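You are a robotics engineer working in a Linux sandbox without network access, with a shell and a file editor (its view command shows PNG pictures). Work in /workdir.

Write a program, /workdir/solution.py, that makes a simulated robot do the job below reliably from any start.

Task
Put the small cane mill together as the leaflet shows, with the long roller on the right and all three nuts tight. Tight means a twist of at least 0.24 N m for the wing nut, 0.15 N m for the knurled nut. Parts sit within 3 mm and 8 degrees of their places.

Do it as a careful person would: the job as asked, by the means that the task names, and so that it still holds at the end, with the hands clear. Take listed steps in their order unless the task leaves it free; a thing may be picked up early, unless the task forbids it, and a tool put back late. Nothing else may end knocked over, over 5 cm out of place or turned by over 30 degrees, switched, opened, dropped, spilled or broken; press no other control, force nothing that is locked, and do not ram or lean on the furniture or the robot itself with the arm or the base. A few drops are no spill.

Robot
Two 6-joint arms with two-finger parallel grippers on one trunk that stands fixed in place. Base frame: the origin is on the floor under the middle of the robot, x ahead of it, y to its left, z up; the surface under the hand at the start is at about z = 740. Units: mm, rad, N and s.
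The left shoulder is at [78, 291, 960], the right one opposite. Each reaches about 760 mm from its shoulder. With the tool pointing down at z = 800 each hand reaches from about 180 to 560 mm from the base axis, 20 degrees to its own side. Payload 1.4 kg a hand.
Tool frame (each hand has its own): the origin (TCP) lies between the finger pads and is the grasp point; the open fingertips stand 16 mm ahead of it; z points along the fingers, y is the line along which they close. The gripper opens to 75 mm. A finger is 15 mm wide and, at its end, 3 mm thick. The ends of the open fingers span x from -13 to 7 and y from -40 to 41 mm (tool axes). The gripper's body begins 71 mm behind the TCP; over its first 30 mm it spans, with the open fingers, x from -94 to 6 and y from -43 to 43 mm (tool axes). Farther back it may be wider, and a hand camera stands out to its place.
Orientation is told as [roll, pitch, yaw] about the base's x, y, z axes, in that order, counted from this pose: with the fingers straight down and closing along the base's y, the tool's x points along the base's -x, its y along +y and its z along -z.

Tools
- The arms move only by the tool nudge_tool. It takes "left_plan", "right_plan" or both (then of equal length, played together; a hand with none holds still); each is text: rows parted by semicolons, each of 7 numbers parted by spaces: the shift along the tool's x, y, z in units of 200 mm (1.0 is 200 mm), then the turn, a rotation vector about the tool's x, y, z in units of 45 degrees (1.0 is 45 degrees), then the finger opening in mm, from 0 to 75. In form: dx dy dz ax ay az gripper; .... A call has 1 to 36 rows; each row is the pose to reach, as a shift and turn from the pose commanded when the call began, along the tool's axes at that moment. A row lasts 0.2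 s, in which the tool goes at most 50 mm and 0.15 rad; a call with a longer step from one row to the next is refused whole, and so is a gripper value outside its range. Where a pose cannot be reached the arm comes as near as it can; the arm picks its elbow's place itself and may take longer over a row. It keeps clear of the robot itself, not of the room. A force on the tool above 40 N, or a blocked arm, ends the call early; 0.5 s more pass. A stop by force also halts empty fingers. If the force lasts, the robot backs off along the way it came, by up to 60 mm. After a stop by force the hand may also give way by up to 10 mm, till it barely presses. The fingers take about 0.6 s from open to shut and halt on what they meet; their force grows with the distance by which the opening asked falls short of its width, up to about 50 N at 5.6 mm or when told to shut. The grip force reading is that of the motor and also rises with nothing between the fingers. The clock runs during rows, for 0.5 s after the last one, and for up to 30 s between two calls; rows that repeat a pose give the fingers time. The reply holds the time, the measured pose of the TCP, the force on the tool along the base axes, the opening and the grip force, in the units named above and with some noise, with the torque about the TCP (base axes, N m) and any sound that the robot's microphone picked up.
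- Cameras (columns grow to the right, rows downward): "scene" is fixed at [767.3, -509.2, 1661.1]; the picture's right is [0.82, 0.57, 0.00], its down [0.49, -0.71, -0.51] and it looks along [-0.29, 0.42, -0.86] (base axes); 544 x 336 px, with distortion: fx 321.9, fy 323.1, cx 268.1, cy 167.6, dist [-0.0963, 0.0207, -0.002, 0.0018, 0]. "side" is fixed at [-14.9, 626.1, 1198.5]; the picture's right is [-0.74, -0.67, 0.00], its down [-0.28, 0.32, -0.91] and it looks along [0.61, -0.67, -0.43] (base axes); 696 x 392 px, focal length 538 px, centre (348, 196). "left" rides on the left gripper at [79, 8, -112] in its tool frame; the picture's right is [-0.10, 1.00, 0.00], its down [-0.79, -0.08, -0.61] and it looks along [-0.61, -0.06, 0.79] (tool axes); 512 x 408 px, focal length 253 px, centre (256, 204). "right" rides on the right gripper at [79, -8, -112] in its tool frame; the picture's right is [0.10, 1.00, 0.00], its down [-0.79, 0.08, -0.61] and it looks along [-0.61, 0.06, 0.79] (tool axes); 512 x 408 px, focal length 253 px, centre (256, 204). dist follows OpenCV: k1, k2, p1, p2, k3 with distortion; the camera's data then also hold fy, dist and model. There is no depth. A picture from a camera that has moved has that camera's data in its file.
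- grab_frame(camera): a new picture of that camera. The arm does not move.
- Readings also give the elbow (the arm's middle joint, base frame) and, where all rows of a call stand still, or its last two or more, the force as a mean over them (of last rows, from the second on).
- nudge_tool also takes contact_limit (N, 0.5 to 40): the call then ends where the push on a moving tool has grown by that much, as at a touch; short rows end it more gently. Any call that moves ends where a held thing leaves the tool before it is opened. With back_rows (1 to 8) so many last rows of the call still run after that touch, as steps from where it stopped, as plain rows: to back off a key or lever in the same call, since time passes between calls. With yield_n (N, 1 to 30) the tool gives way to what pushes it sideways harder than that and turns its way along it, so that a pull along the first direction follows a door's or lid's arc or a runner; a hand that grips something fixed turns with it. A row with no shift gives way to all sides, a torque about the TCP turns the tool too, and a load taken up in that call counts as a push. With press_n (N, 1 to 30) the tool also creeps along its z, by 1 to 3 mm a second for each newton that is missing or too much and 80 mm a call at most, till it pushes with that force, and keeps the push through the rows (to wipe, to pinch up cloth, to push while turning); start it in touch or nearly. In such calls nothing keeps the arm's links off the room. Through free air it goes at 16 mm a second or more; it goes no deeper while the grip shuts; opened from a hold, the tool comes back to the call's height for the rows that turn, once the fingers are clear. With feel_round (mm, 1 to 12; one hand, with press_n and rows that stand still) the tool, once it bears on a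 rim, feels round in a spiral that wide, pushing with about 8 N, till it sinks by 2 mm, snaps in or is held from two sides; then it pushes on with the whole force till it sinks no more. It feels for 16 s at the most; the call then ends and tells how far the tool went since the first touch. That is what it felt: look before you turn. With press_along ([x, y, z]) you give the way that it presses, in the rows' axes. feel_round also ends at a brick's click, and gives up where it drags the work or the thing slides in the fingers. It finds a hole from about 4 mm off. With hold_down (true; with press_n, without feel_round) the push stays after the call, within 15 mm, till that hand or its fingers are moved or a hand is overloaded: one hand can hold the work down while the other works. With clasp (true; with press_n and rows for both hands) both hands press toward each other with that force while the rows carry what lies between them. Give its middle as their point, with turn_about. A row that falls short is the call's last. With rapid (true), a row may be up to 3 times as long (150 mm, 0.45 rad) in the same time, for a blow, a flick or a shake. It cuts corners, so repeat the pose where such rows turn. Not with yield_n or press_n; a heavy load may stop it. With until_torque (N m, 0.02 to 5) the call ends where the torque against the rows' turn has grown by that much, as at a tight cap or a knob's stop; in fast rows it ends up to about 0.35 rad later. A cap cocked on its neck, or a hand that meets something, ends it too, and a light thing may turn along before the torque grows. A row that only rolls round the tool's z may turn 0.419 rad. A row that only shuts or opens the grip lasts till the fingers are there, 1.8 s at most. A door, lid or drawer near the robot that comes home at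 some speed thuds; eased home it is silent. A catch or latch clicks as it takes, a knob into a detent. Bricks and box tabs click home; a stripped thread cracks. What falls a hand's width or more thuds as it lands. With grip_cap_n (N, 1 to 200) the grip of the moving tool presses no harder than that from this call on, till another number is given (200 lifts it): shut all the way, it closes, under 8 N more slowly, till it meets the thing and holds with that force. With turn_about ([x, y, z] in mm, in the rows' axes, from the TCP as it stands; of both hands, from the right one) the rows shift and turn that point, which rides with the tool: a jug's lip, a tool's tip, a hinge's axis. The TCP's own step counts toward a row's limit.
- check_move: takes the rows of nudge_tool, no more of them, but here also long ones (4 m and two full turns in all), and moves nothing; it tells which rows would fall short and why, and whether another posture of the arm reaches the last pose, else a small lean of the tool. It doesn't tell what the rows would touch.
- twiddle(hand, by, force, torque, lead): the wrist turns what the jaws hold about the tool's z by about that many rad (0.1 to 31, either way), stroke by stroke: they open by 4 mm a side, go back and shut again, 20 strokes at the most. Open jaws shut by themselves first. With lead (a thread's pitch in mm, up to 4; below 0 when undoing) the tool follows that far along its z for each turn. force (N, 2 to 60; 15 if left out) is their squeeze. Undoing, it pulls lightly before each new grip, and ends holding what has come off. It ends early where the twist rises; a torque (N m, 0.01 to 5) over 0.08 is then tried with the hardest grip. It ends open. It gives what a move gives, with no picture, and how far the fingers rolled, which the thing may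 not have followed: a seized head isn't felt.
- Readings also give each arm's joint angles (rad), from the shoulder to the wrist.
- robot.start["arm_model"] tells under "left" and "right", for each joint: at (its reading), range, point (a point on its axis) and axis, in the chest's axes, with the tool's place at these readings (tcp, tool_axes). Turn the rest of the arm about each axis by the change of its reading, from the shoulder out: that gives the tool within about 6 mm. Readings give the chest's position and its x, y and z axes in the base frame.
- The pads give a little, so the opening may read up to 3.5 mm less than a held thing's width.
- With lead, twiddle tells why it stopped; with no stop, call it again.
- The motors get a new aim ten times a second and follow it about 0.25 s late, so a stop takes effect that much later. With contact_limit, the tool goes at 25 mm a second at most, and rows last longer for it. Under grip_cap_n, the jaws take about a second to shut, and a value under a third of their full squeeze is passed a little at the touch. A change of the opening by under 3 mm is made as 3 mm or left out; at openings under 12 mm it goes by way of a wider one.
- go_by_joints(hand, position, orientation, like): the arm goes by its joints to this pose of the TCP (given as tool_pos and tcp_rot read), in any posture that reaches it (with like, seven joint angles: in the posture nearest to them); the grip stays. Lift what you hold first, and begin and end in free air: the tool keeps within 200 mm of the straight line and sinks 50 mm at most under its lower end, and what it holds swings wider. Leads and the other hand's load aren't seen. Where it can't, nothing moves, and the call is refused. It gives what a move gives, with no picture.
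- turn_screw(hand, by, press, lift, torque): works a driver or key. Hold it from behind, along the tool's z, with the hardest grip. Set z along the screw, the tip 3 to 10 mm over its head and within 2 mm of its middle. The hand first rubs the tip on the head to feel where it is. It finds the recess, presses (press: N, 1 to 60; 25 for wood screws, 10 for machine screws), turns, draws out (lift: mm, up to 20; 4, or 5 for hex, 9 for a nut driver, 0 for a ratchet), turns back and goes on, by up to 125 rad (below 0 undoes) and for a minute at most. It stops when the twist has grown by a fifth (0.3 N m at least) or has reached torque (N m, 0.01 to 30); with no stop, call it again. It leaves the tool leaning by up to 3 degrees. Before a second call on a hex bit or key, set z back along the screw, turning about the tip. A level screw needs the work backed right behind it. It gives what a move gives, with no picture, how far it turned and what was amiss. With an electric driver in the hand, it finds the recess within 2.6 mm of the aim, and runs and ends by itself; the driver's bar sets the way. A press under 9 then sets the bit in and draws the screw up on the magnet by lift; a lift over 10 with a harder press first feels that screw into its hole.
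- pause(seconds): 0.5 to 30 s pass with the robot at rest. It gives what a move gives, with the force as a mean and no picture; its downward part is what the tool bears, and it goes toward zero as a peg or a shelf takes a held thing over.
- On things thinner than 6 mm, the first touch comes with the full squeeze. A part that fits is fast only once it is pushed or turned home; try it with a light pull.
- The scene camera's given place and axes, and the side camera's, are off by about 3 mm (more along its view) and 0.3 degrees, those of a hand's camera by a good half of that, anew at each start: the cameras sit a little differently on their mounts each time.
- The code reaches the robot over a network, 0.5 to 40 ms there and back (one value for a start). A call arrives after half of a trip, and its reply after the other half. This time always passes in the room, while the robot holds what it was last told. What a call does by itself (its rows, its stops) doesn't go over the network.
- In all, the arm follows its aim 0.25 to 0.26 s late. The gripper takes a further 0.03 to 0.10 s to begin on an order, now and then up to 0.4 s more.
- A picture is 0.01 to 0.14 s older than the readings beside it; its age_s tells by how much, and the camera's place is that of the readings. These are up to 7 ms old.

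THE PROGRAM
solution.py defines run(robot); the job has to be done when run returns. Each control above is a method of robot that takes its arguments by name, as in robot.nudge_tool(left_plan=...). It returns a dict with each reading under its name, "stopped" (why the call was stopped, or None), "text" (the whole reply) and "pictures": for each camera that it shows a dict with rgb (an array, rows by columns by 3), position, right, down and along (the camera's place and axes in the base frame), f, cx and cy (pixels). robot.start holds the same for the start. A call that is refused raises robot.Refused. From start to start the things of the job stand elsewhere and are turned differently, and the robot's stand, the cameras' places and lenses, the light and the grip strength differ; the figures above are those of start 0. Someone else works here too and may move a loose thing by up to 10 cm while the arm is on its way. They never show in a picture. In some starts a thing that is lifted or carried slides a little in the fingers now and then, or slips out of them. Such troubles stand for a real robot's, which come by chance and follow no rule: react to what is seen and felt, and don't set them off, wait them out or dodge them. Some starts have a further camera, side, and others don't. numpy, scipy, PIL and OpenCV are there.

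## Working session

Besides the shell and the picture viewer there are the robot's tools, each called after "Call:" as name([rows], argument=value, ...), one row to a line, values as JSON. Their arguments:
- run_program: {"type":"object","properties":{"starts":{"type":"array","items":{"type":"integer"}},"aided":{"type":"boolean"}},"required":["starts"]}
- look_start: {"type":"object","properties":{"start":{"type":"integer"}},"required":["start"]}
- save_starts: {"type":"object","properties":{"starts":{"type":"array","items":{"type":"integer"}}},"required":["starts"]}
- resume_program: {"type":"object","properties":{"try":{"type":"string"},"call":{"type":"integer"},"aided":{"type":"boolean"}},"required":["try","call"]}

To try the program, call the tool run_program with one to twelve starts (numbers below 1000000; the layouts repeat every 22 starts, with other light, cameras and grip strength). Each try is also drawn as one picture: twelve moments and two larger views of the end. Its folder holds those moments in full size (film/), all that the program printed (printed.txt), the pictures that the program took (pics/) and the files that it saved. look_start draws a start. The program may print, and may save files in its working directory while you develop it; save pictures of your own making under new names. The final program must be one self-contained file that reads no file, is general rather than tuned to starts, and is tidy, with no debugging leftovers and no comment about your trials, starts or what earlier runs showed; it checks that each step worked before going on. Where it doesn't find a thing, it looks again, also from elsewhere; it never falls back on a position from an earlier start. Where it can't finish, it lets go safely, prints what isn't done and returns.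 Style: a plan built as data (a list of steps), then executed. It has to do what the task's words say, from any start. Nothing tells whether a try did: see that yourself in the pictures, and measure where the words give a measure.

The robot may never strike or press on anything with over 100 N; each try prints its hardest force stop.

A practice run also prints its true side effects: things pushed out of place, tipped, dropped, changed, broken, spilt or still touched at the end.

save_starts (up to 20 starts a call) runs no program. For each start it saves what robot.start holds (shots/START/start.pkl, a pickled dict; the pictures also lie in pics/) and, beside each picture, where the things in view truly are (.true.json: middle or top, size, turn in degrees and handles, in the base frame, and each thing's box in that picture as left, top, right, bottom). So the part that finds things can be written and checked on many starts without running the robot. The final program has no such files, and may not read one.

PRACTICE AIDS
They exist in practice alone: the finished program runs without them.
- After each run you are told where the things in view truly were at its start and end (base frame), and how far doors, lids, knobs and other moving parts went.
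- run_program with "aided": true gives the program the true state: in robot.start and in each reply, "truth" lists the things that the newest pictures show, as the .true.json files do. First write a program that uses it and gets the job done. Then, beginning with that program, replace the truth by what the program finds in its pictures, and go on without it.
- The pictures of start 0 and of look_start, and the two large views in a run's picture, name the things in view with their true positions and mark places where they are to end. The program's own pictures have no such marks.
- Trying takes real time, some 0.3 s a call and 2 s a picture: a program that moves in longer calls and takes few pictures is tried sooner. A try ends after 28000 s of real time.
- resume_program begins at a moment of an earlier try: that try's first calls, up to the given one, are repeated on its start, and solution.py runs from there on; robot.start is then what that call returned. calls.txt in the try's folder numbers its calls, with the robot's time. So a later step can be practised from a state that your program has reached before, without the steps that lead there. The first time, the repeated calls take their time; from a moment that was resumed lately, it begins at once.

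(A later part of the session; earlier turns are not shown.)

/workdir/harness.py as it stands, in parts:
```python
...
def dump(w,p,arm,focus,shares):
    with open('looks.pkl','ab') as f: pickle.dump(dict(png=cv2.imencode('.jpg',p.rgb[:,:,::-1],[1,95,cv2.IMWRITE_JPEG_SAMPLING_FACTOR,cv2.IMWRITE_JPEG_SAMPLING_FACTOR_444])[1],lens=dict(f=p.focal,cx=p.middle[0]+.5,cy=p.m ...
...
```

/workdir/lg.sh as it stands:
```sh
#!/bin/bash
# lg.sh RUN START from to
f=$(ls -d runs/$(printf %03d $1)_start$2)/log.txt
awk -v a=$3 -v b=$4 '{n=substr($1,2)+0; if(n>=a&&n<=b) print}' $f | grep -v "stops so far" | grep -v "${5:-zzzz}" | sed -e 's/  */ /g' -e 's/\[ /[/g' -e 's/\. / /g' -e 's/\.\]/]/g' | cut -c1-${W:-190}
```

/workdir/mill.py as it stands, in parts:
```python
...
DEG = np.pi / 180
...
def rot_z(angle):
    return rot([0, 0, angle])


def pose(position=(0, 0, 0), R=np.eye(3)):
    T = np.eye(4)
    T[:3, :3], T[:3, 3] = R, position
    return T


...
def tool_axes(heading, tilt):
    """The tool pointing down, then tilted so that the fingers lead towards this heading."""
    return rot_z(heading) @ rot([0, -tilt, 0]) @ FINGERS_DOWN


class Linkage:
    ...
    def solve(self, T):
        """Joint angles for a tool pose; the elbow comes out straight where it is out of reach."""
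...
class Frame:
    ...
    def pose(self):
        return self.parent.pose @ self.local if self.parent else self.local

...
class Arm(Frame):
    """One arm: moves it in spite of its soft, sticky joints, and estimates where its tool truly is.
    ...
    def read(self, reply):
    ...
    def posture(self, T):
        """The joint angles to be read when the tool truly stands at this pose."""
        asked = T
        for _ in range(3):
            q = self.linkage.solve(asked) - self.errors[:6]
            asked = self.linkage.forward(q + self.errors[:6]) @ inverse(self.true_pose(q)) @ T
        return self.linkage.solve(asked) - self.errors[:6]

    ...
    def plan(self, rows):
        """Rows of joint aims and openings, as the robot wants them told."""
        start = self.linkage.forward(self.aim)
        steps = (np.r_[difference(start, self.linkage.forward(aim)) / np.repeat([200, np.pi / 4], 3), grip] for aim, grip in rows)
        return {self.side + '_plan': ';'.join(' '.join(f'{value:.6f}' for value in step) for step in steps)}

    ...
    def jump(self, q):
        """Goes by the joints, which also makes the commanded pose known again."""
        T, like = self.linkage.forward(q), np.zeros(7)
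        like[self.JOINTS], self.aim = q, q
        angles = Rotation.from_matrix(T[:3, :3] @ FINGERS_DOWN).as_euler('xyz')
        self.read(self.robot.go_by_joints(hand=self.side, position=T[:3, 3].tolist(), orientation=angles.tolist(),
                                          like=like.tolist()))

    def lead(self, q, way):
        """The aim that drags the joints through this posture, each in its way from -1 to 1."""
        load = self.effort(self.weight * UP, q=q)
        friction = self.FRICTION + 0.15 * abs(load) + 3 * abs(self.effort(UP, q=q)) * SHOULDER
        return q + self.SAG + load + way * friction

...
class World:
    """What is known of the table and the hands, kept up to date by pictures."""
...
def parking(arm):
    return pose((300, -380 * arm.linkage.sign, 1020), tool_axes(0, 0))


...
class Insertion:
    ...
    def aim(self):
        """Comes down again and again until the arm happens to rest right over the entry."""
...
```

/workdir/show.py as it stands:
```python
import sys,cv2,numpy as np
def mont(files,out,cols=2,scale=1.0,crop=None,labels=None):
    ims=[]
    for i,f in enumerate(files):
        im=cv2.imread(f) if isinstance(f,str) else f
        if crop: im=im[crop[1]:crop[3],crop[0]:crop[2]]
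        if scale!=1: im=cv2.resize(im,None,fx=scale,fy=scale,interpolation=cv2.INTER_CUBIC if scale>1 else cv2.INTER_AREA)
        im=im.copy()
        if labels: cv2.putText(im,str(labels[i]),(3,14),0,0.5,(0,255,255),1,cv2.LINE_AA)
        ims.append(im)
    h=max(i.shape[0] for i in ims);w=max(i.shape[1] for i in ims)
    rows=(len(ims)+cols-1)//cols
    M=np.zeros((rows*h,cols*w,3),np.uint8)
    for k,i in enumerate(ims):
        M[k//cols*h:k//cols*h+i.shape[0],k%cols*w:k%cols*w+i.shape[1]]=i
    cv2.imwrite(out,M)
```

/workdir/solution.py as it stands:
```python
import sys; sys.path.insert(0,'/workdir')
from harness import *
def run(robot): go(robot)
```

```bash
cd /workdir && ./lg.sh 51 12 790 877 | grep -v "key every" | cut -c1-150 | sed -e 's/(right hand): //' -e 's/; the commanded.*//' | head -100
```

```text
#790 1598s STOPPED stopped in row 4 the held thing left the tool
#790 1598s key stopped in row 4 (right hand) the held thing left the tool
#791 1599s drag r moved [-3.7 -1.1 -1 ] turn -22 F [-0.4 -0.1 0.5] M [-0.02 -0.06 -0.01] open 15.1
#792 1600s drag r moved [-0.3 1.6 0.1] turn -6 F [11.2 2.1 2.5] M [0.08 0.1 0.17] open 15.1
#793 1601s drag r moved [-0.7 0.8 0.2] turn -7 F [11.8 1.4 3.2] M [0 0.08 0.21] open 15.1
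#794 1602s drag r moved [-0.9 0.6 -0 ] turn -7 F [11.6 1.5 3.2] M [0.02 0.09 0.22] open 15.0
#795 1603s drag r moved [-1.6 0.4 0.1] turn -8 F [9.6 1.1 2.7] M [0.02 0.1 0.14] open 14.5
#796 1604s drag r moved [-1.1 0.8 -0.1] turn -6 F [11.3 2.6 2.4] M [-0.02 0.1 0.24] open 14.1
#797 1605s drag r moved [-1 1.5 0.2] turn -7 F [-6.7 -4.8 2.7] M [0.15 -0.12 0.34] open 13.9
#798 1606s drag r moved [-0.8 0.9 0.2] turn -7 F [-8.9 -5.7 0.6] M [0.02 -0.11 0.37] open 13.9
#799 1607s drag r moved [-0.3 1.2 0.1] turn -7 F [-10.2 -5.8 1.5] M [-0.04 -0.11 0.43] open 13.9
#800 1608s drag r moved [-1.1 1.3 0.2] turn -7 F [-10.7 -5.8 2.9] M [-0.01 -0.07 0.36] open 13.8
#801 1609s drag r moved [-0.3 1.4 -0.1] turn -6 F [-9.9 -6.2 1.6] M [0 -0.05 0.47] open 13.4
#802 1610s drag r moved [-0 1.8 -0.1] turn -7 F [-10.3 -7.4 2.5] M [0.09 0 0.61] open 13.4
#803 1611s drag r moved [0.6 1.5 0.4] turn -7 F [-10 -8.1 1.5] M [0.2 0.02 0.77] open 13.6
#804 1612s drag r moved [0.5 1.3 0.2] turn -6 F [-11.6 -8.3 0.3] M [0.28 0.03 0.92] open 13.6
#807 1621s ease r miss [0.3 0.7 2.6] [-0 -0.4 0.2] trail [-2 -1 1 -4 -5 -5] w 0.0 q3 1.11
#808 1621s look r wing nut uns OK 0.48/161 mill 0.59 [-0.1 -85.7 128.7] lean 0.6 yaw 168 | err [-0.5 -2 1.2] tilt 0 yaw -11.0
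#810 1624s drag r moved [0.3 1.9 0.2] turn -4 F [13.4 0.7 3.6] M [0.03 0.19 0.73] open 34.9
#811 1625s drag r moved [0.2 1.8 -0.1] turn -7 F [14.3 1.4 2.4] M [0.03 0.02 0.51] open 34.7
#812 1626s drag r moved [0.7 1.9 0.2] turn -8 F [12.1 1.8 2.6] M [0.04 -0.01 0.25] open 33.8
#813 1628s STOPPED stopped in row 2 the held thing left the tool
#813 1628s key stopped in row 2 (right hand) the held thing left the tool
#814 1628s drag r moved [13.6 -0.8 4.7] turn -10 F [1.2 0.5 -1.1] M [0.22 0.33 -0.05] open 7.5
#817 1635s ease r miss [-1 -0.7 0.7] [0 0.2 0.2] trail [-1 -1 1 -6 -4 -4] w 0.0 q3 1.11
#819 1638s STOPPED stopped in row 3 the torque grew by the amount asked
#819 1638s key stopped in row 3 (right hand) the torque grew by the amount asked
#820 1638s drag r moved [-0 0.5 -0.2] turn -3 F [0.7 0.2 -0.4] M [-0.03 0.41 -0.01] open 34.7
#821 1639s drag r moved [0.1 2.6 -0.2] turn -4 F [13.6 1.1 3.3] M [0.07 0.1 0.53] open 34.7
#822 1640s drag r moved [0.5 2.6 0.4] turn -8 F [12.4 1.5 3.4] M [0.07 0.04 0.28] open 33.8
#823 1641s drag r moved [2 1.7 -0 ] turn -9 F [11 3 1.1] M [0.01 -0.17 -0.28] open 31.6
#824 1642s drag r moved [7.6 8.3 5.2] turn -6 F [14.4 3.9 1.5] M [0.2 0.32 0.21] open 2.6
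#827 1649s ease r miss [1.2 -0.1 2.4] [-0.1 -0.3 -0 ] trail [-1 -0 3 -7 -5 -3] w 0.0 q3 1.11
#829 1652s drag r moved [-0.7 1.7 0.3] turn -6 F [12.7 0.6 3.5] M [0.04 -0.05 0.14] open 14.3
#830 1653s drag r moved [-0.5 0.2 -0 ] turn -7 F [12.2 1.9 3.3] M [0.03 -0.08 0.18] open 14.3
#831 1654s drag r moved [-0.5 0.4 0 ] turn -7 F [11 1.2 2.1] M [0 0 0.18] open 14.3
#832 1655s drag r moved [-0.6 0.3 0.1] turn -7 F [11.7 2.2 3 ] M [-0.01 -0.03 0.13] open 14.3
#833 1656s drag r moved [-0.4 0.6 0 ] turn -7 F [11.3 0.9 2.9] M [0.01 0.07 0.26] open 14.3
#834 1656s drag r moved [-0.4 0.5 0.3] turn -6 F [10.8 2.1 3.8] M [-0.04 0.09 0.33] open 14.3
#835 1657s drag r moved [-1.6 0.2 -0.1] turn -8 F [12 2.5 3.9] M [-0.01 0.08 0.05] open 13.9
#836 1658s drag r moved [-1.6 0.2 0.3] turn -6 F [11.3 2.3 3.6] M [0.01 0.12 0.25] open 13.1
#837 1659s drag r moved [-0.5 1.2 0.1] turn -7 F [5 0.4 5 ] M [0.04 -0.06 0.36] open 12.9
#838 1660s drag r moved [-1.1 0.6 0.1] turn -7 F [-11 -4.6 2.4] M [0.03 -0.11 0.33] open 12.9
#839 1661s drag r moved [-4.5 1.1 4.7] turn -7 F [-10.8 -5.3 4.9] M [0.28 -0.12 0.34] open 2.4
#842 1670s ease r miss [-0.7 0.3 -2.3] [0 0.2 0.1] trail [-1 -1 2 -6 -4 -3] w 0.0 q3 1.12
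#844 1676s STOPPED stopped in row 13 the torque grew by the amount asked
#844 1676s key stopped in row 13 (right hand) the torque grew by the amount asked
#845 1676s drag r moved [-21.5 6.7 0.7] turn -83 F [1.3 0.9 2.5] M [0.47 -0.11 0.3 ] open 3.1
#848 1685s ease r miss [0.1 0.1 1.5] [0.1 -0.4 -0 ] trail [-1 1 -1 -4 -5 -4] w 0.0 q3 1.12
#850 1688s drag r moved [-0.8 1 -0.2] turn -5 F [13.9 0.7 3.3] M [0.05 0.03 0.27] open 34.2
#851 1689s drag r moved [-1.5 -1.3 -0.4] turn -8 F [12.5 1.4 2.8] M [0.08 -0.01 0.06] open 33.0
#852 1690s STOPPED stopped in row 2 the held thing left the tool
#852 1690s key stopped in row 2 (right hand) the held thing left the tool
#853 1691s drag r moved [-7 -3.4 -4.5] turn -7 F [-2 0 -0.3] M [-0.05 -0.77 -0.18] open 21.2
#854 1692s drag r moved [-1.9 0.5 0.5] turn -7 F [8.9 1.6 2.9] M [-0.24 -0.49 -0.04] open 19.9
#855 1693s drag r moved [-4.1 -5.4 -0.4] turn -7 F [10.4 0.2 4.6] M [0.01 0.07 0.18] open 2.6
#858 1700s ease r miss [-0.4 0.5 -0 ] [-0 0.3 0.1] trail [-2 0 1 -6 -4 -3] w 0.0 q3 1.11
#859 1700s look r wing nut uns OK 0.49/152 mill 0.57 [-0 -85.7 128.7] lean 0.5 yaw -136 | err [-0.4 -2.1 0.2] tilt 0 yaw 44.0
#861 1708s STOPPED stopped in row 18 the torque grew by the amount asked
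#861 1708s key stopped in row 18 (right hand) the torque grew by the amount asked
#862 1709s drag r moved [15.6 -4.2 7.5] turn -115 F [-3.7 -2.5 -1.3] M [0.17 -0.31 0.24] open 2.4
#865 1718s ease r miss [0.2 -0.6 -0 ] [-0.1 0 -0.1] trail [-2 -0 2 -6 -5 -3] w 0.0 q3 1.11
#867 1720s drag r moved [-0 2 -0] turn -2 F [13.6 -1 3.6] M [0.06 0.1 1.06] open 34.2
#870 1727s ease r miss [-1.3 -0.7 -2.2] [-0 0.6 0.1] trail [-1 -2 3 -8 -5 -3] w 0.0 q3 1.11
#872 1729s drag r moved [-0 0.6 -0.1] turn -3 F [8.9 -1.4 3.2] M [0.03 0.05 0.89] open 34.2
#875 1732s set_grip r 54.0 moved [-0 -0.1 0.1] F [2 -0.1 0.1] open 54.2
#876 1732s look r wing nut uns OK 0.57/156 mill 0.57 [0 -85.7 128.7] lean 0.6 yaw 150 | err [-0.4 -2.1 1.2] tilt 0 yaw -29.0
#877 1736s glide r moved [0.4 -0 32.2] F [-1.9 -0.5 -1.8] open 54.2
#877 1736s lift r 36.0 moved [0.4 -0 32.2] F [-1.9 -0.5 -1.8] open 54.2
#877 1736s ===== 15 put the left gear on
```

```bash
cd /workdir && grep "ease r" runs/051_start12/log.txt | sed -e 's/  */ /g' -e 's/\[ /[/g' -e 's/\. / /g' -e 's/\.\]/]/g' | awk 'NR<=110 && (NR<30 || NR%3==0)' | cut -c1-130
```

```text
#229 375s ease r miss [-4 -3.7 -8.6] [-0.4 2 -0.9] trail [1 -4 3 -12 1 -6] w 0.0 q3 1.62
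#231 378s ease r miss [-4.5 -4.7 -8.4] [-0.5 1.6 -0.8] trail [2 -7 -1 -11 2 -10] w 0.0 q3 1.64
#233 382s ease r miss [-1 -0.8 -3.4] [-0.2 0.8 -0.6] trail [2 -9 1 -13 1 -14] w 0.0 q3 1.62
#235 385s ease r miss [-0.2 -1.5 -3.4] [-0.2 0.7 -0.3] trail [3 -11 2 -14 2 -16] w 0.0 q3 1.62
#237 388s ease r miss [-0.9 -1.5 -3.3] [-0.2 0.5 -0.5] trail [3 -12 1 -14 1 -18] w 0.0 q3 1.62
#239 391s ease r miss [-1.3 -0.5 -2.3] [-0.3 0.3 -0.5] trail [2 -13 1 -14 -1 -20] w 0.0 q3 1.63
#249 408s ease r miss [4.1 -3.5 -3.8] [-0.5 -0.1 -0.2] trail [4 -17 8 -16 -1 -18] w 4.4 q3 0.76
#254 418s ease r miss [2.7 -0.5 -2.8] [-0.2 -0.1 -0.2] trail [4 -20 13 -14 -2 -18] w 4.5 q3 0.81
#255 421s ease r miss [1.1 -1 -4.3] [-0 0.4 -0.1] trail [5 -20 14 -14 -1 -18] w 4.6 q3 0.82
#256 424s ease r miss [0.6 -1.6 -4 ] [0.1 0.1 0.1] trail [6 -20 10 -11 0 -16] w 4.6 q3 0.83
#257 427s ease r miss [0.6 0.1 -0.7] [-0 -0 0.2] trail [6 -20 13 -13 0 -15] w 4.6 q3 0.82
#260 430s ease r miss [0.2 -0.9 -6.3] [-0.4 0.5 -0.1] trail [6 -20 11 -11 -0 -15] w 4.6 q3 0.84
#261 433s ease r miss [0.8 -0.5 0.6] [-0.1 0.1 0.2] trail [7 -20 15 -13 -0 -14] w 4.7 q3 0.81
#264 436s ease r miss [-0.1 -0.3 -4.5] [-0 0.4 0.1] trail [7 -20 14 -13 0 -13] w 4.7 q3 0.84
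#291 474s ease r miss [-10.3 -1.5 -0.3] [-1.2 1 -0 ] trail [5 -15 7 -17 -5 -12] w 0.0 q3 2.49
#293 478s ease r miss [-7.7 -1.4 0 ] [-0.9 1 -0.1] trail [5 -11 3 -20 -9 -10] w 0.0 q3 2.48
#295 481s ease r miss [-5.3 -1.5 -0.3] [-0.5 0.9 0 ] trail [5 -9 2 -20 -11 -9] w 0.0 q3 2.48
#297 484s ease r miss [-5.5 -0.8 -0.5] [-0.3 0.6 -0 ] trail [5 -6 -2 -20 -12 -8] w 0.0 q3 2.48
#299 487s ease r miss [-4.4 -0.8 -0.7] [-0.2 0.6 -0.1] trail [5 -4 -4 -20 -13 -8] w 0.0 q3 2.48
#301 490s ease r miss [-4.8 -0.5 -0.6] [-0.4 0.6 -0 ] trail [5 -2 -7 -20 -14 -7] w 0.0 q3 2.48
#548 1011s ease r miss [-0.2 3.2 -1.1] [0.1 0.7 -0.2] trail [1 -6 -1 -20 -16 -12] w 0.0 q3 2.19
#550 1014s ease r miss [-1.5 2 -1.9] [0 0.8 -0.2] trail [-2 -9 2 -20 -17 -16] w 0.0 q3 2.19
#552 1017s ease r miss [-3.8 2.3 -2 ] [0.1 0.8 0.2] trail [-3 -10 1 -20 -16 -17] w 0.0 q3 2.20
#554 1020s ease r miss [-3.1 1.3 -1.8] [-0 0.8 0.1] trail [-4 -11 1 -20 -16 -17] w 0.0 q3 2.19
#556 1024s ease r miss [-3.2 0.9 -1.6] [0.1 0.8 0.2] trail [-5 -12 1 -20 -16 -17] w 0.0 q3 2.20
#558 1027s ease r miss [-2.2 1.1 -2 ] [-0 0.7 0 ] trail [-6 -13 2 -20 -16 -18] w 0.0 q3 2.19
#568 1042s ease r miss [2.1 1.1 -2.5] [0.6 0.6 0.3] trail [-5 -19 9 -20 -11 -17] w 0.1 q3 1.20
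#573 1051s ease r miss [1.5 -0.5 -1.8] [0.4 0.6 0.3] trail [-3 -20 14 -20 -8 -15] w 0.1 q3 1.22
#574 1054s ease r miss [0 -0.7 -2.1] [0.2 0.7 0.1] trail [-2 -20 17 -20 -5 -15] w 0.1 q3 1.23
#594 1089s ease r miss [0.1 0.2 -4.5] [0.1 0.3 -0 ] trail [-2 -20 16 -17 -4 -15] w 0.0 q3 1.10
#603 1112s ease r miss [0.6 -0.5 -2.7] [0.1 0.3 0.2] trail [0 -20 18 -19 -3 -13] w 0.0 q3 1.09
#610 1134s ease r miss [-1 -0.2 -4.1] [-0.1 0.6 -0.1] trail [0 -20 18 -19 -3 -14] w 0.0 q3 1.10
#613 1143s ease r miss [0.2 0.2 -2.8] [0.1 0.4 0 ] trail [1 -20 20 -20 -0 -12] w 0.0 q3 1.09
#620 1165s ease r miss [-1.5 0.1 -4.8] [-0.1 0.5 -0 ] trail [0 -20 12 -14 -1 -14] w 0.0 q3 1.11
#627 1186s ease r miss [-0.4 0.2 -3.6] [-0.2 0.3 -0 ] trail [0 -20 16 -16 -1 -14] w 0.0 q3 1.10
#630 1195s ease r miss [-0.7 -0.8 -4.4] [-0.2 0.7 0.2] trail [1 -20 15 -16 -1 -15] w 0.0 q3 1.09
#638 1217s ease r miss [0.8 -0.2 -2.7] [-0 0.4 -0 ] trail [1 -20 18 -18 -2 -15] w 0.0 q3 1.09
#646 1239s ease r miss [-0.3 -1.5 -4.4] [-0.2 0.6 0.2] trail [2 -20 20 -20 -1 -13] w 0.0 q3 1.10
#653 1261s ease r miss [-0.5 0.2 -4.7] [-0 0.4 -0.2] trail [2 -20 18 -17 -0 -14] w 0.0 q3 1.11
#656 1270s ease r miss [2.2 0.4 -2.2] [0 -0 0.1] trail [2 -20 20 -19 -1 -13] w 0.0 q3 1.09
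#667 1306s ease r miss [1.3 0.3 -2.4] [-0.1 0 0 ] trail [2 -20 20 -19 -2 -14] w 0.0 q3 1.10
#676 1328s ease r miss [-0.4 -0.6 -3.3] [-0.2 0.3 0 ] trail [3 -20 18 -19 -1 -12] w 0.0 q3 1.11
#685 1351s ease r miss [-0.3 -0.4 -3.7] [-0.2 0.6 0 ] trail [2 -20 19 -19 -2 -13] w 0.0 q3 1.10
#688 1360s ease r miss [-0.7 -0.7 -2.1] [-0.2 0.5 -0 ] trail [2 -20 18 -19 -2 -14] w 0.0 q3 1.10
#695 1383s ease r miss [-0.3 0.5 -5.6] [0 0.4 0 ] trail [1 -20 17 -18 -4 -14] w 0.0 q3 1.11
#698 1392s ease r miss [0 -0.1 -4 ] [-0.2 0.4 -0.1] trail [2 -20 18 -18 -4 -13] w 0.0 q3 1.10
#705 1414s ease r miss [-0.4 -0 -4.6] [0 0.4 -0 ] trail [2 -20 15 -16 -4 -14] w 0.0 q3 1.11
#708 1422s ease r miss [-0.5 0.5 -5.6] [0 0.5 0.1] trail [1 -20 17 -16 -3 -14] w 0.0 q3 1.11
#715 1444s ease r miss [-0.7 -0.5 -3.5] [-0.2 0.5 -0.2] trail [0 -20 14 -15 -4 -15] w 0.0 q3 1.11
#723 1467s ease r miss [-0.1 -0.4 -6.2] [-0.2 0.4 -0.1] trail [1 -20 17 -16 -3 -14] w 0.0 q3 1.11
#733 1490s ease r miss [3.1 -0.3 -1.5] [0.1 -0.3 0 ] trail [1 -20 20 -15 -3 -14] w 0.0 q3 1.10
#736 1499s ease r miss [-0.8 0.3 -5.1] [-0.2 0.8 -0.1] trail [-0 -20 20 -16 -4 -15] w 0.0 q3 1.10
#743 1521s ease r miss [-2.1 -0.6 -5.1] [-0.2 0.9 -0.1] trail [1 -20 20 -16 -4 -15] w 0.0 q3 1.11
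#746 1530s ease r miss [-2.1 0 -6.1] [-0.1 0.8 0.2] trail [0 -20 15 -13 -4 -16] w 0.0 q3 1.12
#769 1563s ease r miss [-0.2 -0.5 4.7] [-0.1 -1.2 0.4] trail [0 -14 12 -10 -6 -12] w 0.0 q3 1.13
#786 1589s ease r miss [0.1 0.6 3.8] [0.3 -0.7 0.5] trail [-0 -5 6 -7 -4 -6] w 0.0 q3 1.12
```

```bash
cd /workdir
cat > probe4.py <<'E'
import sys; sys.path.insert(0,'/workdir')
from dev import *
def run(robot):
    w=World(robot,[]); out=[]; rng=np.random.default_rng(1)
    for a in w.arms: a.jump(a.posture(parking(a)))
    P=[(300,40,0),(380,15,0),(380,40,45),(480,30,-45),(560,35,0),(620,50,0),(560,32,50),(320,30,-30),(450,55,0)]
    def both(rows):
        n=max(map(len,rows)); plans={}
        for a,r in zip(w.arms,rows): plans.update(a.plan((q,75) for q in r)); a.aim=r[-1]
        rep=robot.nudge_tool(**plans)
        for a in w.arms: a.read(rep)
        if rep['stopped'] or any('out of reach' in k for k in rep): print('stop',rep['stopped'])
    for r,tilt,turn in P:
        Q=[]
        for a in w.arms:
            s=a.linkage.sign; b=-s*20*DEG
            T=pose(a.linkage.foot*[1,1,0]+rot_z(b)[:,0]*r+[0,0,900],tool_axes(b-s*turn*DEG,tilt*DEG)); q=a.linkage.solve(T); Q.append(q)
            a.jump(q)
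        for sign in (1,-1,1,-1):
            back=sign*Arm.RUN_UP*1.6; way=-np.sign(back)
            rows=[]
            for a,q in zip(w.arms,Q):
                m=a.lead(q+back,-way); rows.append(list(np.linspace(a.aim,m,4)[1:])+[m]+list(np.linspace(m,a.lead(q+back,way),3)[1:])+[a.lead(q+sh*back,way) for sh in np.linspace(1,0,7)[1:]]+[a.lead(q,way)]*3)
            both(rows)
            for a,q in zip(w.arms,Q): out.append(dict(side=a.side,goal=q,q=a.q.copy(),aim=a.aim.copy(),way=way,key=(r,tilt,turn)))
    pickle.dump(out,open('edges.pkl','wb'))
E
cp probe4.py solution.py
```

```text
(no output)
```

Call:
run_program(starts=[12,13,14,15,16,17,18,20,21,0,3,9])

```text
start 12: the program ran to its end; ended at 152 s after 56 calls; force stops 0; side effects: none; picture: runs/052_start12/film.png
truly, at the start (base frame, mm): brass bush middle [549.0, 111.0, 750.0], turned -97.0 degrees; short roller middle [650.0, 208.0, 799.0], turned -83.0 degrees; mill gear middle [652.0, -118.0, 749.0], turned -119.0 degrees; brass bush middle [539.0, 195.0, 750.0], turned -123.0 degrees; long roller middle [660.0, 137.0, 811.0], turned -83.0 degrees; mill gear middle [672.0, -240.0, 749.0], turned -90.0 degrees; bridge plate middle [451.0, 89.0, 757.0], turned -109.0 degrees; mill crank middle [577.0, -299.0, 770.0], turned -117.0 degrees; drain strainer middle [567.0, 281.0, 755.0], turned -79.0 degrees; wing nut middle [413.0, -109.0, 750.0], turned 13.0 degrees; wing nut middle [431.0, -271.0, 750.0], turned 22.0 degrees; knurled nut middle [364.0, -273.0, 747.0], turned -113.0 degrees; bridge rest middle [451.0, 89.0, 746.0], turned -109.0 degrees; drilled block middle [655.0, 173.0, 751.0], turned -83.0 degrees
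truly, at the end (base frame, mm): brass bush middle [549.0, 111.0, 750.0], turned -97.0 degrees; short roller middle [650.0, 208.0, 799.0], turned -83.0 degrees; mill gear middle [652.0, -118.0, 749.0], turned -119.0 degrees; brass bush middle [539.0, 195.0, 750.0], turned -123.0 degrees; long roller middle [660.0, 137.0, 811.0], turned -83.0 degrees; mill gear middle [672.0, -240.0, 749.0], turned -90.0 degrees; bridge plate middle [451.0, 89.0, 757.0], turned -109.0 degrees; mill crank middle [577.0, -299.0, 770.0], turned -117.0 degrees; drain strainer middle [567.0, 281.0, 755.0], turned -79.0 degrees; wing nut middle [413.0, -109.0, 750.0], turned 13.0 degrees; wing nut middle [431.0, -271.0, 750.0], turned 22.0 degrees; knurled nut middle [364.0, -273.0, 747.0], turned -113.0 degrees; drilled block middle [655.0, 173.0, 751.0], turned -83.0 degrees; bridge rest middle [451.0, 89.0, 746.0], turned -109.0 degrees

start 13: the program ran to its end; ended at 150 s after 56 calls; force stops 0; side effects: none; picture: runs/052_start13/film.png
truly, at the start (base frame, mm): brass bush middle [446.0, 38.0, 750.0], turned -80.0 degrees; short roller middle [642.0, 185.0, 799.0], turned -89.0 degrees; mill gear middle [690.0, -216.0, 749.0], turned -97.0 degrees; brass bush middle [524.0, 130.0, 750.0], turned -59.0 degrees; long roller middle [644.0, 113.0, 811.0], turned -89.0 degrees; mill gear middle [611.0, -370.0, 749.0], turned -59.0 degrees; bridge plate middle [409.0, 192.0, 757.0], turned -92.0 degrees; mill crank middle [409.0, -159.0, 770.0], turned -72.0 degrees; drain strainer middle [478.0, 234.0, 755.0], turned -95.0 degrees; wing nut middle [531.0, -267.0, 750.0], turned -1.0 degrees; wing nut middle [342.0, -248.0, 750.0], turned 46.0 degrees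; knurled nut middle [421.0, -385.0, 747.0], turned -71.0 degrees; bridge rest middle [409.0, 192.0, 746.0], turned -92.0 degrees; drilled block middle [643.0, 149.0, 751.0], turned -89.0 degrees
truly, at the end (base frame, mm): brass bush middle [446.0, 38.0, 750.0], turned -80.0 degrees; short roller middle [642.0, 185.0, 799.0], turned -89.0 degrees; mill gear middle [690.0, -216.0, 749.0], turned -97.0 degrees; brass bush middle [524.0, 130.0, 750.0], turned -59.0 degrees; long roller middle [644.0, 113.0, 811.0], turned -89.0 degrees; mill gear middle [611.0, -370.0, 749.0], turned -59.0 degrees; bridge plate middle [409.0, 192.0, 757.0], turned -92.0 degrees; mill crank middle [409.0, -159.0, 770.0], turned -72.0 degrees; drain strainer middle [478.0, 234.0, 755.0], turned -95.0 degrees; wing nut middle [531.0, -267.0, 750.0], turned -1.0 degrees; wing nut middle [342.0, -248.0, 750.0], turned 46.0 degrees; knurled nut middle [421.0, -385.0, 747.0], turned -71.0 degrees; bridge rest middle [409.0, 192.0, 746.0], turned -92.0 degrees; drilled block middle [643.0, 149.0, 751.0], turned -89.0 degrees

start 14: the program ran to its end; ended at 151 s after 56 calls; force stops 0; side effects: none; picture: runs/052_start14/film.png
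truly, at the start (base frame, mm): brass bush middle [482.0, 122.0, 750.0], turned -105.0 degrees; short roller middle [621.0, 215.0, 799.0], turned -81.0 degrees; mill gear middle [618.0, -230.0, 749.0], turned -93.0 degrees; brass bush middle [516.0, 188.0, 750.0], turned -69.0 degrees; long roller middle [632.0, 144.0, 811.0], turned -81.0 degrees; mill gear middle [636.0, -341.0, 749.0], turned -91.0 degrees; bridge plate middle [389.0, 147.0, 757.0], turned -61.0 degrees; mill crank middle [544.0, -273.0, 770.0], turned -82.0 degrees; drain strainer middle [535.0, 263.0, 755.0], turned -110.0 degrees; wing nut middle [367.0, -139.0, 750.0], turned 3.0 degrees; wing nut middle [348.0, -260.0, 750.0], turned 1.0 degrees; knurled nut middle [483.0, -371.0, 747.0], turned -60.0 degrees; bridge rest middle [389.0, 147.0, 746.0], turned -61.0 degrees; cane mill leaflet middle [801.0, -160.0, 873.0], turned -87.0 degrees; drilled block middle [627.0, 179.0, 751.0], turned -81.0 degrees
truly, at the end (base frame, mm): brass bush middle [482.0, 122.0, 750.0], turned -105.0 degrees; short roller middle [621.0, 215.0, 799.0], turned -81.0 degrees; mill gear middle [618.0, -230.0, 749.0], turned -93.0 degrees; brass bush middle [516.0, 188.0, 750.0], turned -69.0 degrees; long roller middle [632.0, 144.0, 811.0], turned -81.0 degrees; mill gear middle [636.0, -341.0, 749.0], turned -91.0 degrees; bridge plate middle [389.0, 147.0, 757.0], turned -61.0 degrees; mill crank middle [544.0, -273.0, 770.0], turned -82.0 degrees; drain strainer middle [535.0, 263.0, 755.0], turned -110.0 degrees; wing nut middle [367.0, -139.0, 750.0], turned 3.0 degrees; wing nut middle [348.0, -260.0, 750.0], turned 1.0 degrees; knurled nut middle [483.0, -371.0, 747.0], turned -60.0 degrees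; drilled block middle [627.0, 179.0, 751.0], turned -81.0 degrees; bridge rest middle [389.0, 147.0, 746.0], turned -61.0 degrees; cane mill leaflet middle [801.0, -160.0, 873.0], turned -87.0 degrees

start 15: the program ran to its end; ended at 152 s after 56 calls; force stops 0; side effects: none; picture: runs/052_start15/film.png
truly, at the start (base frame, mm): brass bush middle [443.0, 29.0, 750.0], turned -61.0 degrees; short roller middle [619.0, 236.0, 799.0], turned -67.0 degrees; mill gear middle [641.0, -240.0, 749.0], turned -83.0 degrees; brass bush middle [547.0, 103.0, 750.0], turned -90.0 degrees; long roller middle [647.0, 170.0, 811.0], turned -67.0 degrees; mill gear middle [641.0, -318.0, 749.0], turned -97.0 degrees; bridge plate middle [435.0, 233.0, 757.0], turned -68.0 degrees; mill crank middle [568.0, -311.0, 770.0], turned -93.0 degrees; drain strainer middle [541.0, 216.0, 755.0], turned -65.0 degrees; wing nut middle [501.0, -234.0, 750.0], turned 3.0 degrees; wing nut middle [475.0, -341.0, 750.0], turned 30.0 degrees; knurled nut middle [521.0, -394.0, 747.0], turned -119.0 degrees; bridge rest middle [435.0, 233.0, 746.0], turned -68.0 degrees
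truly, at the end (base frame, mm): brass bush middle [443.0, 29.0, 750.0], turned -61.0 degrees; short roller middle [619.0, 236.0, 799.0], turned -67.0 degrees; mill gear middle [641.0, -240.0, 749.0], turned -83.0 degrees; brass bush middle [547.0, 103.0, 750.0], turned -90.0 degrees; long roller middle [647.0, 170.0, 811.0], turned -67.0 degrees; mill gear middle [641.0, -318.0, 749.0], turned -97.0 degrees; bridge plate middle [435.0, 233.0, 757.0], turned -68.0 degrees; mill crank middle [568.0, -311.0, 770.0], turned -93.0 degrees; drain strainer middle [541.0, 216.0, 755.0], turned -65.0 degrees; wing nut middle [501.0, -234.0, 750.0], turned 3.0 degrees; wing nut middle [475.0, -341.0, 750.0], turned 30.0 degrees; knurled nut middle [521.0, -394.0, 747.0], turned -119.0 degrees; bridge rest middle [435.0, 233.0, 746.0], turned -68.0 degrees; drilled block middle [633.0, 203.0, 751.0], turned -67.0 degrees

start 16: the program ran to its end; ended at 151 s after 56 calls; force stops 0; side effects: none; picture: runs/052_start16/film.png
truly, at the start (base frame, mm): brass bush middle [426.0, 26.0, 750.0], turned -110.0 degrees; short roller middle [666.0, 164.0, 799.0], turned -112.0 degrees; mill gear middle [649.0, -229.0, 749.0], turned -93.0 degrees; brass bush middle [519.0, 135.0, 750.0], turned -102.0 degrees; long roller middle [639.0, 97.0, 811.0], turned -112.0 degrees; mill gear middle [653.0, -337.0, 749.0], turned -66.0 degrees; bridge plate middle [449.0, 194.0, 757.0], turned -98.0 degrees; mill crank middle [551.0, -284.0, 770.0], turned -105.0 degrees; drain strainer middle [542.0, 291.0, 755.0], turned -70.0 degrees; wing nut middle [362.0, -131.0, 750.0], turned 3.0 degrees; wing nut middle [398.0, -177.0, 750.0], turned 34.0 degrees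; knurled nut middle [404.0, -254.0, 747.0], turned -113.0 degrees; bridge rest middle [449.0, 194.0, 746.0], turned -98.0 degrees
truly, at the end (base frame, mm): brass bush middle [426.0, 26.0, 750.0], turned -110.0 degrees; short roller middle [666.0, 164.0, 799.0], turned -112.0 degrees; mill gear middle [649.0, -229.0, 749.0], turned -93.0 degrees; brass bush middle [519.0, 135.0, 750.0], turned -102.0 degrees; long roller middle [639.0, 97.0, 811.0], turned -112.0 degrees; mill gear middle [653.0, -337.0, 749.0], turned -66.0 degrees; bridge plate middle [449.0, 194.0, 757.0], turned -98.0 degrees; mill crank middle [551.0, -284.0, 770.0], turned -105.0 degrees; drain strainer middle [542.0, 291.0, 755.0], turned -70.0 degrees; wing nut middle [362.0, -131.0, 750.0], turned 3.0 degrees; wing nut middle [398.0, -177.0, 750.0], turned 34.0 degrees; knurled nut middle [404.0, -254.0, 747.0], turned -113.0 degrees; bridge rest middle [449.0, 194.0, 746.0], turned -98.0 degrees; drilled block middle [653.0, 131.0, 751.0], turned -112.0 degrees

start 17: the program ran to its end; ended at 152 s after 56 calls; force stops 0; side effects: none; picture: runs/052_start17/film.png
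truly, at the start (base frame, mm): brass bush middle [505.0, 117.0, 750.0], turned -121.0 degrees; short roller middle [662.0, 238.0, 799.0], turned -108.0 degrees; mill gear middle [668.0, -141.0, 749.0], turned -92.0 degrees; brass bush middle [491.0, 191.0, 750.0], turned -70.0 degrees; long roller middle [640.0, 169.0, 811.0], turned -108.0 degrees; mill gear middle [635.0, -279.0, 749.0], turned -118.0 degrees; bridge plate middle [361.0, 92.0, 757.0], turned -52.0 degrees; mill crank middle [545.0, -270.0, 770.0], turned -111.0 degrees; drain strainer middle [548.0, 266.0, 755.0], turned -80.0 degrees; wing nut middle [418.0, -162.0, 750.0], turned -55.0 degrees; wing nut middle [416.0, -249.0, 750.0], turned 42.0 degrees; knurled nut middle [346.0, -305.0, 747.0], turned -128.0 degrees; bridge rest middle [361.0, 92.0, 746.0], turned -52.0 degrees; drilled block middle [651.0, 203.0, 751.0], turned -108.0 degrees
truly, at the end (base frame, mm): brass bush middle [505.0, 117.0, 750.0], turned -121.0 degrees; short roller middle [662.0, 238.0, 799.0], turned -108.0 degrees; mill gear middle [668.0, -141.0, 749.0], turned -92.0 degrees; brass bush middle [491.0, 191.0, 750.0], turned -70.0 degrees; long roller middle [640.0, 169.0, 811.0], turned -108.0 degrees; mill gear middle [635.0, -279.0, 749.0], turned -118.0 degrees; bridge plate middle [361.0, 92.0, 757.0], turned -52.0 degrees; mill crank middle [545.0, -270.0, 770.0], turned -111.0 degrees; drain strainer middle [548.0, 266.0, 755.0], turned -80.0 degrees; wing nut middle [418.0, -162.0, 750.0], turned -55.0 degrees; wing nut middle [416.0, -249.0, 750.0], turned 42.0 degrees; knurled nut middle [346.0, -305.0, 747.0], turned -128.0 degrees; drilled block middle [651.0, 203.0, 751.0], turned -108.0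 degrees; bridge rest middle [361.0, 92.0, 746.0], turned -52.0 degrees

start 18: the program ran to its end; ended at 152 s after 56 calls; force stops 0; side effects: none; picture: runs/052_start18/film.png
truly, at the start (base frame, mm): brass bush middle [540.0, 104.0, 750.0], turned -67.0 degrees; short roller middle [623.0, 198.0, 799.0], turned -78.0 degrees; mill gear middle [668.0, -198.0, 749.0], turned -66.0 degrees; brass bush middle [455.0, 203.0, 750.0], turned -99.0 degrees; long roller middle [639.0, 128.0, 811.0], turned -78.0 degrees; mill gear middle [673.0, -300.0, 749.0], turned -108.0 degrees; bridge plate middle [349.0, 103.0, 757.0], turned -72.0 degrees; mill crank middle [554.0, -306.0, 770.0], turned -106.0 degrees; drain strainer middle [477.0, 138.0, 755.0], turned -54.0 degrees; wing nut middle [385.0, -171.0, 750.0], turned -29.0 degrees; wing nut middle [359.0, -271.0, 750.0], turned -9.0 degrees; knurled nut middle [422.0, -259.0, 747.0], turned -86.0 degrees; bridge rest middle [349.0, 103.0, 746.0], turned -72.0 degrees; drilled block middle [631.0, 163.0, 751.0], turned -78.0 degrees
truly, at the end (base frame, mm): brass bush middle [540.0, 104.0, 750.0], turned -67.0 degrees; short roller middle [623.0, 198.0, 799.0], turned -78.0 degrees; mill gear middle [668.0, -198.0, 749.0], turned -66.0 degrees; brass bush middle [455.0, 203.0, 750.0], turned -99.0 degrees; long roller middle [639.0, 128.0, 811.0], turned -78.0 degrees; mill gear middle [673.0, -300.0, 749.0], turned -108.0 degrees; bridge plate middle [349.0, 103.0, 757.0], turned -72.0 degrees; mill crank middle [554.0, -306.0, 770.0], turned -106.0 degrees; drain strainer middle [477.0, 138.0, 755.0], turned -54.0 degrees; wing nut middle [385.0, -171.0, 750.0],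 turned -29.0 degrees; wing nut middle [359.0, -271.0, 750.0], turned -9.0 degrees; knurled nut middle [422.0, -259.0, 747.0], turned -86.0 degrees; drilled block middle [631.0, 163.0, 751.0], turned -78.0 degrees; bridge rest middle [349.0, 103.0, 746.0], turned -72.0 degrees

start 20: the program ran to its end; ended at 151 s after 56 calls; force stops 0; side effects: none; picture: runs/052_start20/film.png
truly, at the start (base frame, mm): brass bush middle [433.0, 2.0, 750.0], turned -111.0 degrees; short roller middle [633.0, 212.0, 799.0], turned -70.0 degrees; mill gear middle [667.0, -105.0, 749.0], turned -56.0 degrees; brass bush middle [534.0, 183.0, 750.0], turned -101.0 degrees; long roller middle [657.0, 144.0, 811.0], turned -70.0 degrees; mill gear middle [636.0, -198.0, 749.0], turned -82.0 degrees; bridge plate middle [432.0, 222.0, 757.0], turned -75.0 degrees; mill crank middle [530.0, -252.0, 770.0], turned -84.0 degrees; drain strainer middle [558.0, 267.0, 755.0], turned -79.0 degrees; wing nut middle [403.0, -110.0, 750.0], turned -42.0 degrees; wing nut middle [362.0, -199.0, 750.0], turned 9.0 degrees; knurled nut middle [580.0, -306.0, 747.0], turned -121.0 degrees; bridge rest middle [432.0, 222.0, 746.0], turned -75.0 degrees
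truly, at the end (base frame, mm): brass bush middle [433.0, 2.0, 750.0], turned -111.0 degrees; short roller middle [633.0, 212.0, 799.0], turned -70.0 degrees; mill gear middle [667.0, -105.0, 749.0], turned -56.0 degrees; brass bush middle [534.0, 183.0, 750.0], turned -101.0 degrees; long roller middle [657.0, 144.0, 811.0], turned -70.0 degrees; mill gear middle [636.0, -198.0, 749.0], turned -82.0 degrees; bridge plate middle [432.0, 222.0, 757.0], turned -75.0 degrees; mill crank middle [530.0, -252.0, 770.0], turned -84.0 degrees; drain strainer middle [558.0, 267.0, 755.0], turned -79.0 degrees; wing nut middle [403.0, -110.0, 750.0], turned -42.0 degrees; wing nut middle [362.0, -199.0, 750.0], turned 9.0 degrees; knurled nut middle [580.0, -306.0, 747.0], turned -121.0 degrees; bridge rest middle [432.0, 222.0, 746.0], turned -75.0 degrees; drilled block middle [645.0, 178.0, 751.0], turned -70.0 degrees

start 21: the program ran to its end; ended at 150 s after 56 calls; force stops 0; side effects: none; picture: runs/052_start21/film.png
truly, at the start (base frame, mm): brass bush middle [534.0, 102.0, 750.0], turned -102.0 degrees; short roller middle [646.0, 171.0, 799.0], turned -88.0 degrees; mill gear middle [660.0, -213.0, 749.0], turned -94.0 degrees; brass bush middle [488.0, 96.0, 750.0], turned -78.0 degrees; long roller middle [648.0, 99.0, 811.0], turned -88.0 degrees; mill gear middle [635.0, -300.0, 749.0], turned -73.0 degrees; bridge plate middle [442.0, 240.0, 757.0], turned -60.0 degrees; mill crank middle [549.0, -253.0, 770.0], turned -74.0 degrees; drain strainer middle [566.0, 169.0, 755.0], turned -118.0 degrees; wing nut middle [417.0, -153.0, 750.0], turned -7.0 degrees; wing nut middle [377.0, -303.0, 750.0], turned -19.0 degrees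; knurled nut middle [402.0, -351.0, 747.0], turned -124.0 degrees; bridge rest middle [442.0, 240.0, 746.0], turned -60.0 degrees; drilled block middle [647.0, 135.0, 751.0], turned -88.0 degrees
truly, at the end (base frame, mm): brass bush middle [534.0, 102.0, 750.0], turned -102.0 degrees; short roller middle [646.0, 171.0, 799.0], turned -88.0 degrees; mill gear middle [660.0, -213.0, 749.0], turned -94.0 degrees; brass bush middle [488.0, 96.0, 750.0], turned -78.0 degrees; long roller middle [648.0, 99.0, 811.0], turned -88.0 degrees; mill gear middle [635.0, -300.0, 749.0], turned -73.0 degrees; bridge plate middle [442.0, 240.0, 757.0], turned -60.0 degrees; mill crank middle [549.0, -253.0, 770.0], turned -74.0 degrees; drain strainer middle [566.0, 169.0, 755.0], turned -118.0 degrees; wing nut middle [417.0, -153.0, 750.0], turned -7.0 degrees; wing nut middle [377.0, -303.0, 750.0], turned -19.0 degrees; knurled nut middle [402.0, -351.0, 747.0], turned -124.0 degrees; bridge rest middle [442.0, 240.0, 746.0], turned -60.0 degrees; drilled block middle [647.0, 135.0, 751.0], turned -88.0 degrees; cane mill leaflet middle [808.0, -158.0, 873.0], turned -91.0 degrees

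start 0: the program ran to its end; ended at 151 s after 56 calls; force stops 0; side effects: none; picture: runs/052_start0/film.png
truly, at the start (base frame, mm): brass bush middle [416.0, 31.0, 750.0], turned -126.0 degrees; short roller middle [654.0, 249.0, 799.0], turned -104.0 degrees; mill gear middle [620.0, -220.0, 749.0], turned -90.0 degrees; brass bush middle [558.0, 138.0, 750.0], turned -115.0 degrees; long roller middle [637.0, 179.0, 811.0], turned -104.0 degrees; mill gear middle [619.0, -304.0, 749.0], turned -97.0 degrees; bridge plate middle [439.0, 191.0, 757.0], turned -51.0 degrees; mill crank middle [553.0, -306.0, 770.0], turned -95.0 degrees; drain strainer middle [549.0, 247.0, 755.0], turned -99.0 degrees; wing nut middle [401.0, -101.0, 750.0], turned -23.0 degrees; wing nut middle [412.0, -284.0, 750.0], turned 30.0 degrees; knurled nut middle [344.0, -231.0, 747.0], turned -108.0 degrees; bridge rest middle [439.0, 191.0, 746.0], turned -51.0 degrees; drilled block middle [646.0, 214.0, 751.0], turned -104.0 degrees
truly, at the end (base frame, mm): brass bush middle [416.0, 31.0, 750.0], turned -126.0 degrees; short roller middle [654.0, 249.0, 799.0], turned -104.0 degrees; mill gear middle [620.0, -220.0, 749.0], turned -90.0 degrees; brass bush middle [558.0, 138.0, 750.0], turned -115.0 degrees; long roller middle [637.0, 179.0, 811.0], turned -104.0 degrees; mill gear middle [619.0, -304.0, 749.0], turned -97.0 degrees; bridge plate middle [439.0, 191.0, 757.0], turned -51.0 degrees; mill crank middle [553.0, -306.0, 770.0], turned -95.0 degrees; drain strainer middle [549.0, 247.0, 755.0], turned -99.0 degrees; wing nut middle [401.0, -101.0, 750.0], turned -23.0 degrees; wing nut middle [412.0, -284.0, 750.0], turned 30.0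 degrees; knurled nut middle [344.0, -231.0, 747.0], turned -108.0 degrees; bridge rest middle [439.0, 191.0, 746.0], turned -51.0 degrees; drilled block middle [646.0, 214.0, 751.0], turned -104.0 degrees; cane mill leaflet middle [823.0, -170.0, 873.0], turned -77.0 degrees

start 3: the program ran to its end; ended at 152 s after 56 calls; force stops 0; side effects: none; picture: runs/052_start3/film.png
truly, at the start (base frame, mm): brass bush middle [538.0, 106.0, 750.0], turned -71.0 degrees; short roller middle [629.0, 177.0, 799.0], turned -78.0 degrees; mill gear middle [605.0, -232.0, 749.0], turned -114.0 degrees; brass bush middle [461.0, 175.0, 750.0], turned -69.0 degrees; long roller middle [643.0, 106.0, 811.0], turned -78.0 degrees; mill gear middle [618.0, -325.0, 749.0], turned -107.0 degrees; bridge plate middle [365.0, 88.0, 757.0], turned -80.0 degrees; mill crank middle [526.0, -249.0, 770.0], turned -86.0 degrees; drain strainer middle [434.0, 251.0, 755.0], turned -107.0 degrees; wing nut middle [422.0, -111.0, 750.0], turned -32.0 degrees; wing nut middle [423.0, -227.0, 750.0], turned 16.0 degrees; knurled nut middle [442.0, -341.0, 747.0], turned -77.0 degrees
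truly, at the end (base frame, mm): brass bush middle [538.0, 106.0, 750.0], turned -71.0 degrees; short roller middle [629.0, 177.0, 799.0], turned -78.0 degrees; mill gear middle [605.0, -232.0, 749.0], turned -114.0 degrees; brass bush middle [461.0, 175.0, 750.0], turned -69.0 degrees; long roller middle [643.0, 106.0, 811.0], turned -78.0 degrees; mill gear middle [618.0, -325.0, 749.0], turned -107.0 degrees; bridge plate middle [365.0, 88.0, 757.0], turned -80.0 degrees; mill crank middle [526.0, -249.0, 770.0], turned -86.0 degrees; drain strainer middle [434.0, 251.0, 755.0], turned -107.0 degrees; wing nut middle [422.0, -111.0, 750.0], turned -32.0 degrees; wing nut middle [423.0, -227.0, 750.0], turned 16.0 degrees; knurled nut middle [442.0, -341.0, 747.0], turned -77.0 degrees; drilled block middle [636.0, 141.0, 751.0], turned -78.0 degrees; bridge rest middle [365.0, 88.0, 746.0], turned -80.0 degrees

start 9: the program ran to its end; ended at 151 s after 56 calls; force stops 0; side effects: none; picture: runs/052_start9/film.png
truly, at the start (base frame, mm): brass bush middle [501.0, 167.0, 750.0], turned -113.0 degrees; short roller middle [626.0, 132.0, 799.0], turned -68.0 degrees; mill gear middle [641.0, -236.0, 749.0], turned -83.0 degrees; brass bush middle [549.0, 197.0, 750.0], turned -105.0 degrees; long roller middle [653.0, 65.0, 811.0], turned -68.0 degrees; mill gear middle [654.0, -356.0, 749.0], turned -84.0 degrees; bridge plate middle [370.0, 147.0, 757.0], turned -73.0 degrees; mill crank middle [558.0, -250.0, 770.0], turned -108.0 degrees; drain strainer middle [449.0, 283.0, 755.0], turned -96.0 degrees; wing nut middle [433.0, -151.0, 750.0], turned -46.0 degrees; wing nut middle [475.0, -275.0, 750.0], turned 9.0 degrees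; knurled nut middle [410.0, -250.0, 747.0], turned -89.0 degrees; bridge rest middle [370.0, 147.0, 746.0], turned -73.0 degrees; drilled block middle [639.0, 99.0, 751.0], turned -68.0 degrees
truly, at the end (base frame, mm): brass bush middle [501.0, 167.0, 750.0], turned -113.0 degrees; short roller middle [626.0, 132.0, 799.0], turned -68.0 degrees; mill gear middle [641.0, -236.0, 749.0], turned -83.0 degrees; brass bush middle [549.0, 197.0, 750.0], turned -105.0 degrees; long roller middle [653.0, 65.0, 811.0], turned -68.0 degrees; mill gear middle [654.0, -356.0, 749.0], turned -84.0 degrees; bridge plate middle [370.0, 147.0, 757.0], turned -73.0 degrees; mill crank middle [558.0, -250.0, 770.0], turned -108.0 degrees; drain strainer middle [449.0, 283.0, 755.0], turned -96.0 degrees; wing nut middle [433.0, -151.0, 750.0], turned -46.0 degrees; wing nut middle [475.0, -275.0, 750.0], turned 9.0 degrees; knurled nut middle [410.0, -250.0, 747.0], turned -89.0 degrees; bridge rest middle [370.0, 147.0, 746.0], turned -73.0 degrees; drilled block middle [639.0, 99.0, 751.0], turned -68.0 degrees
```

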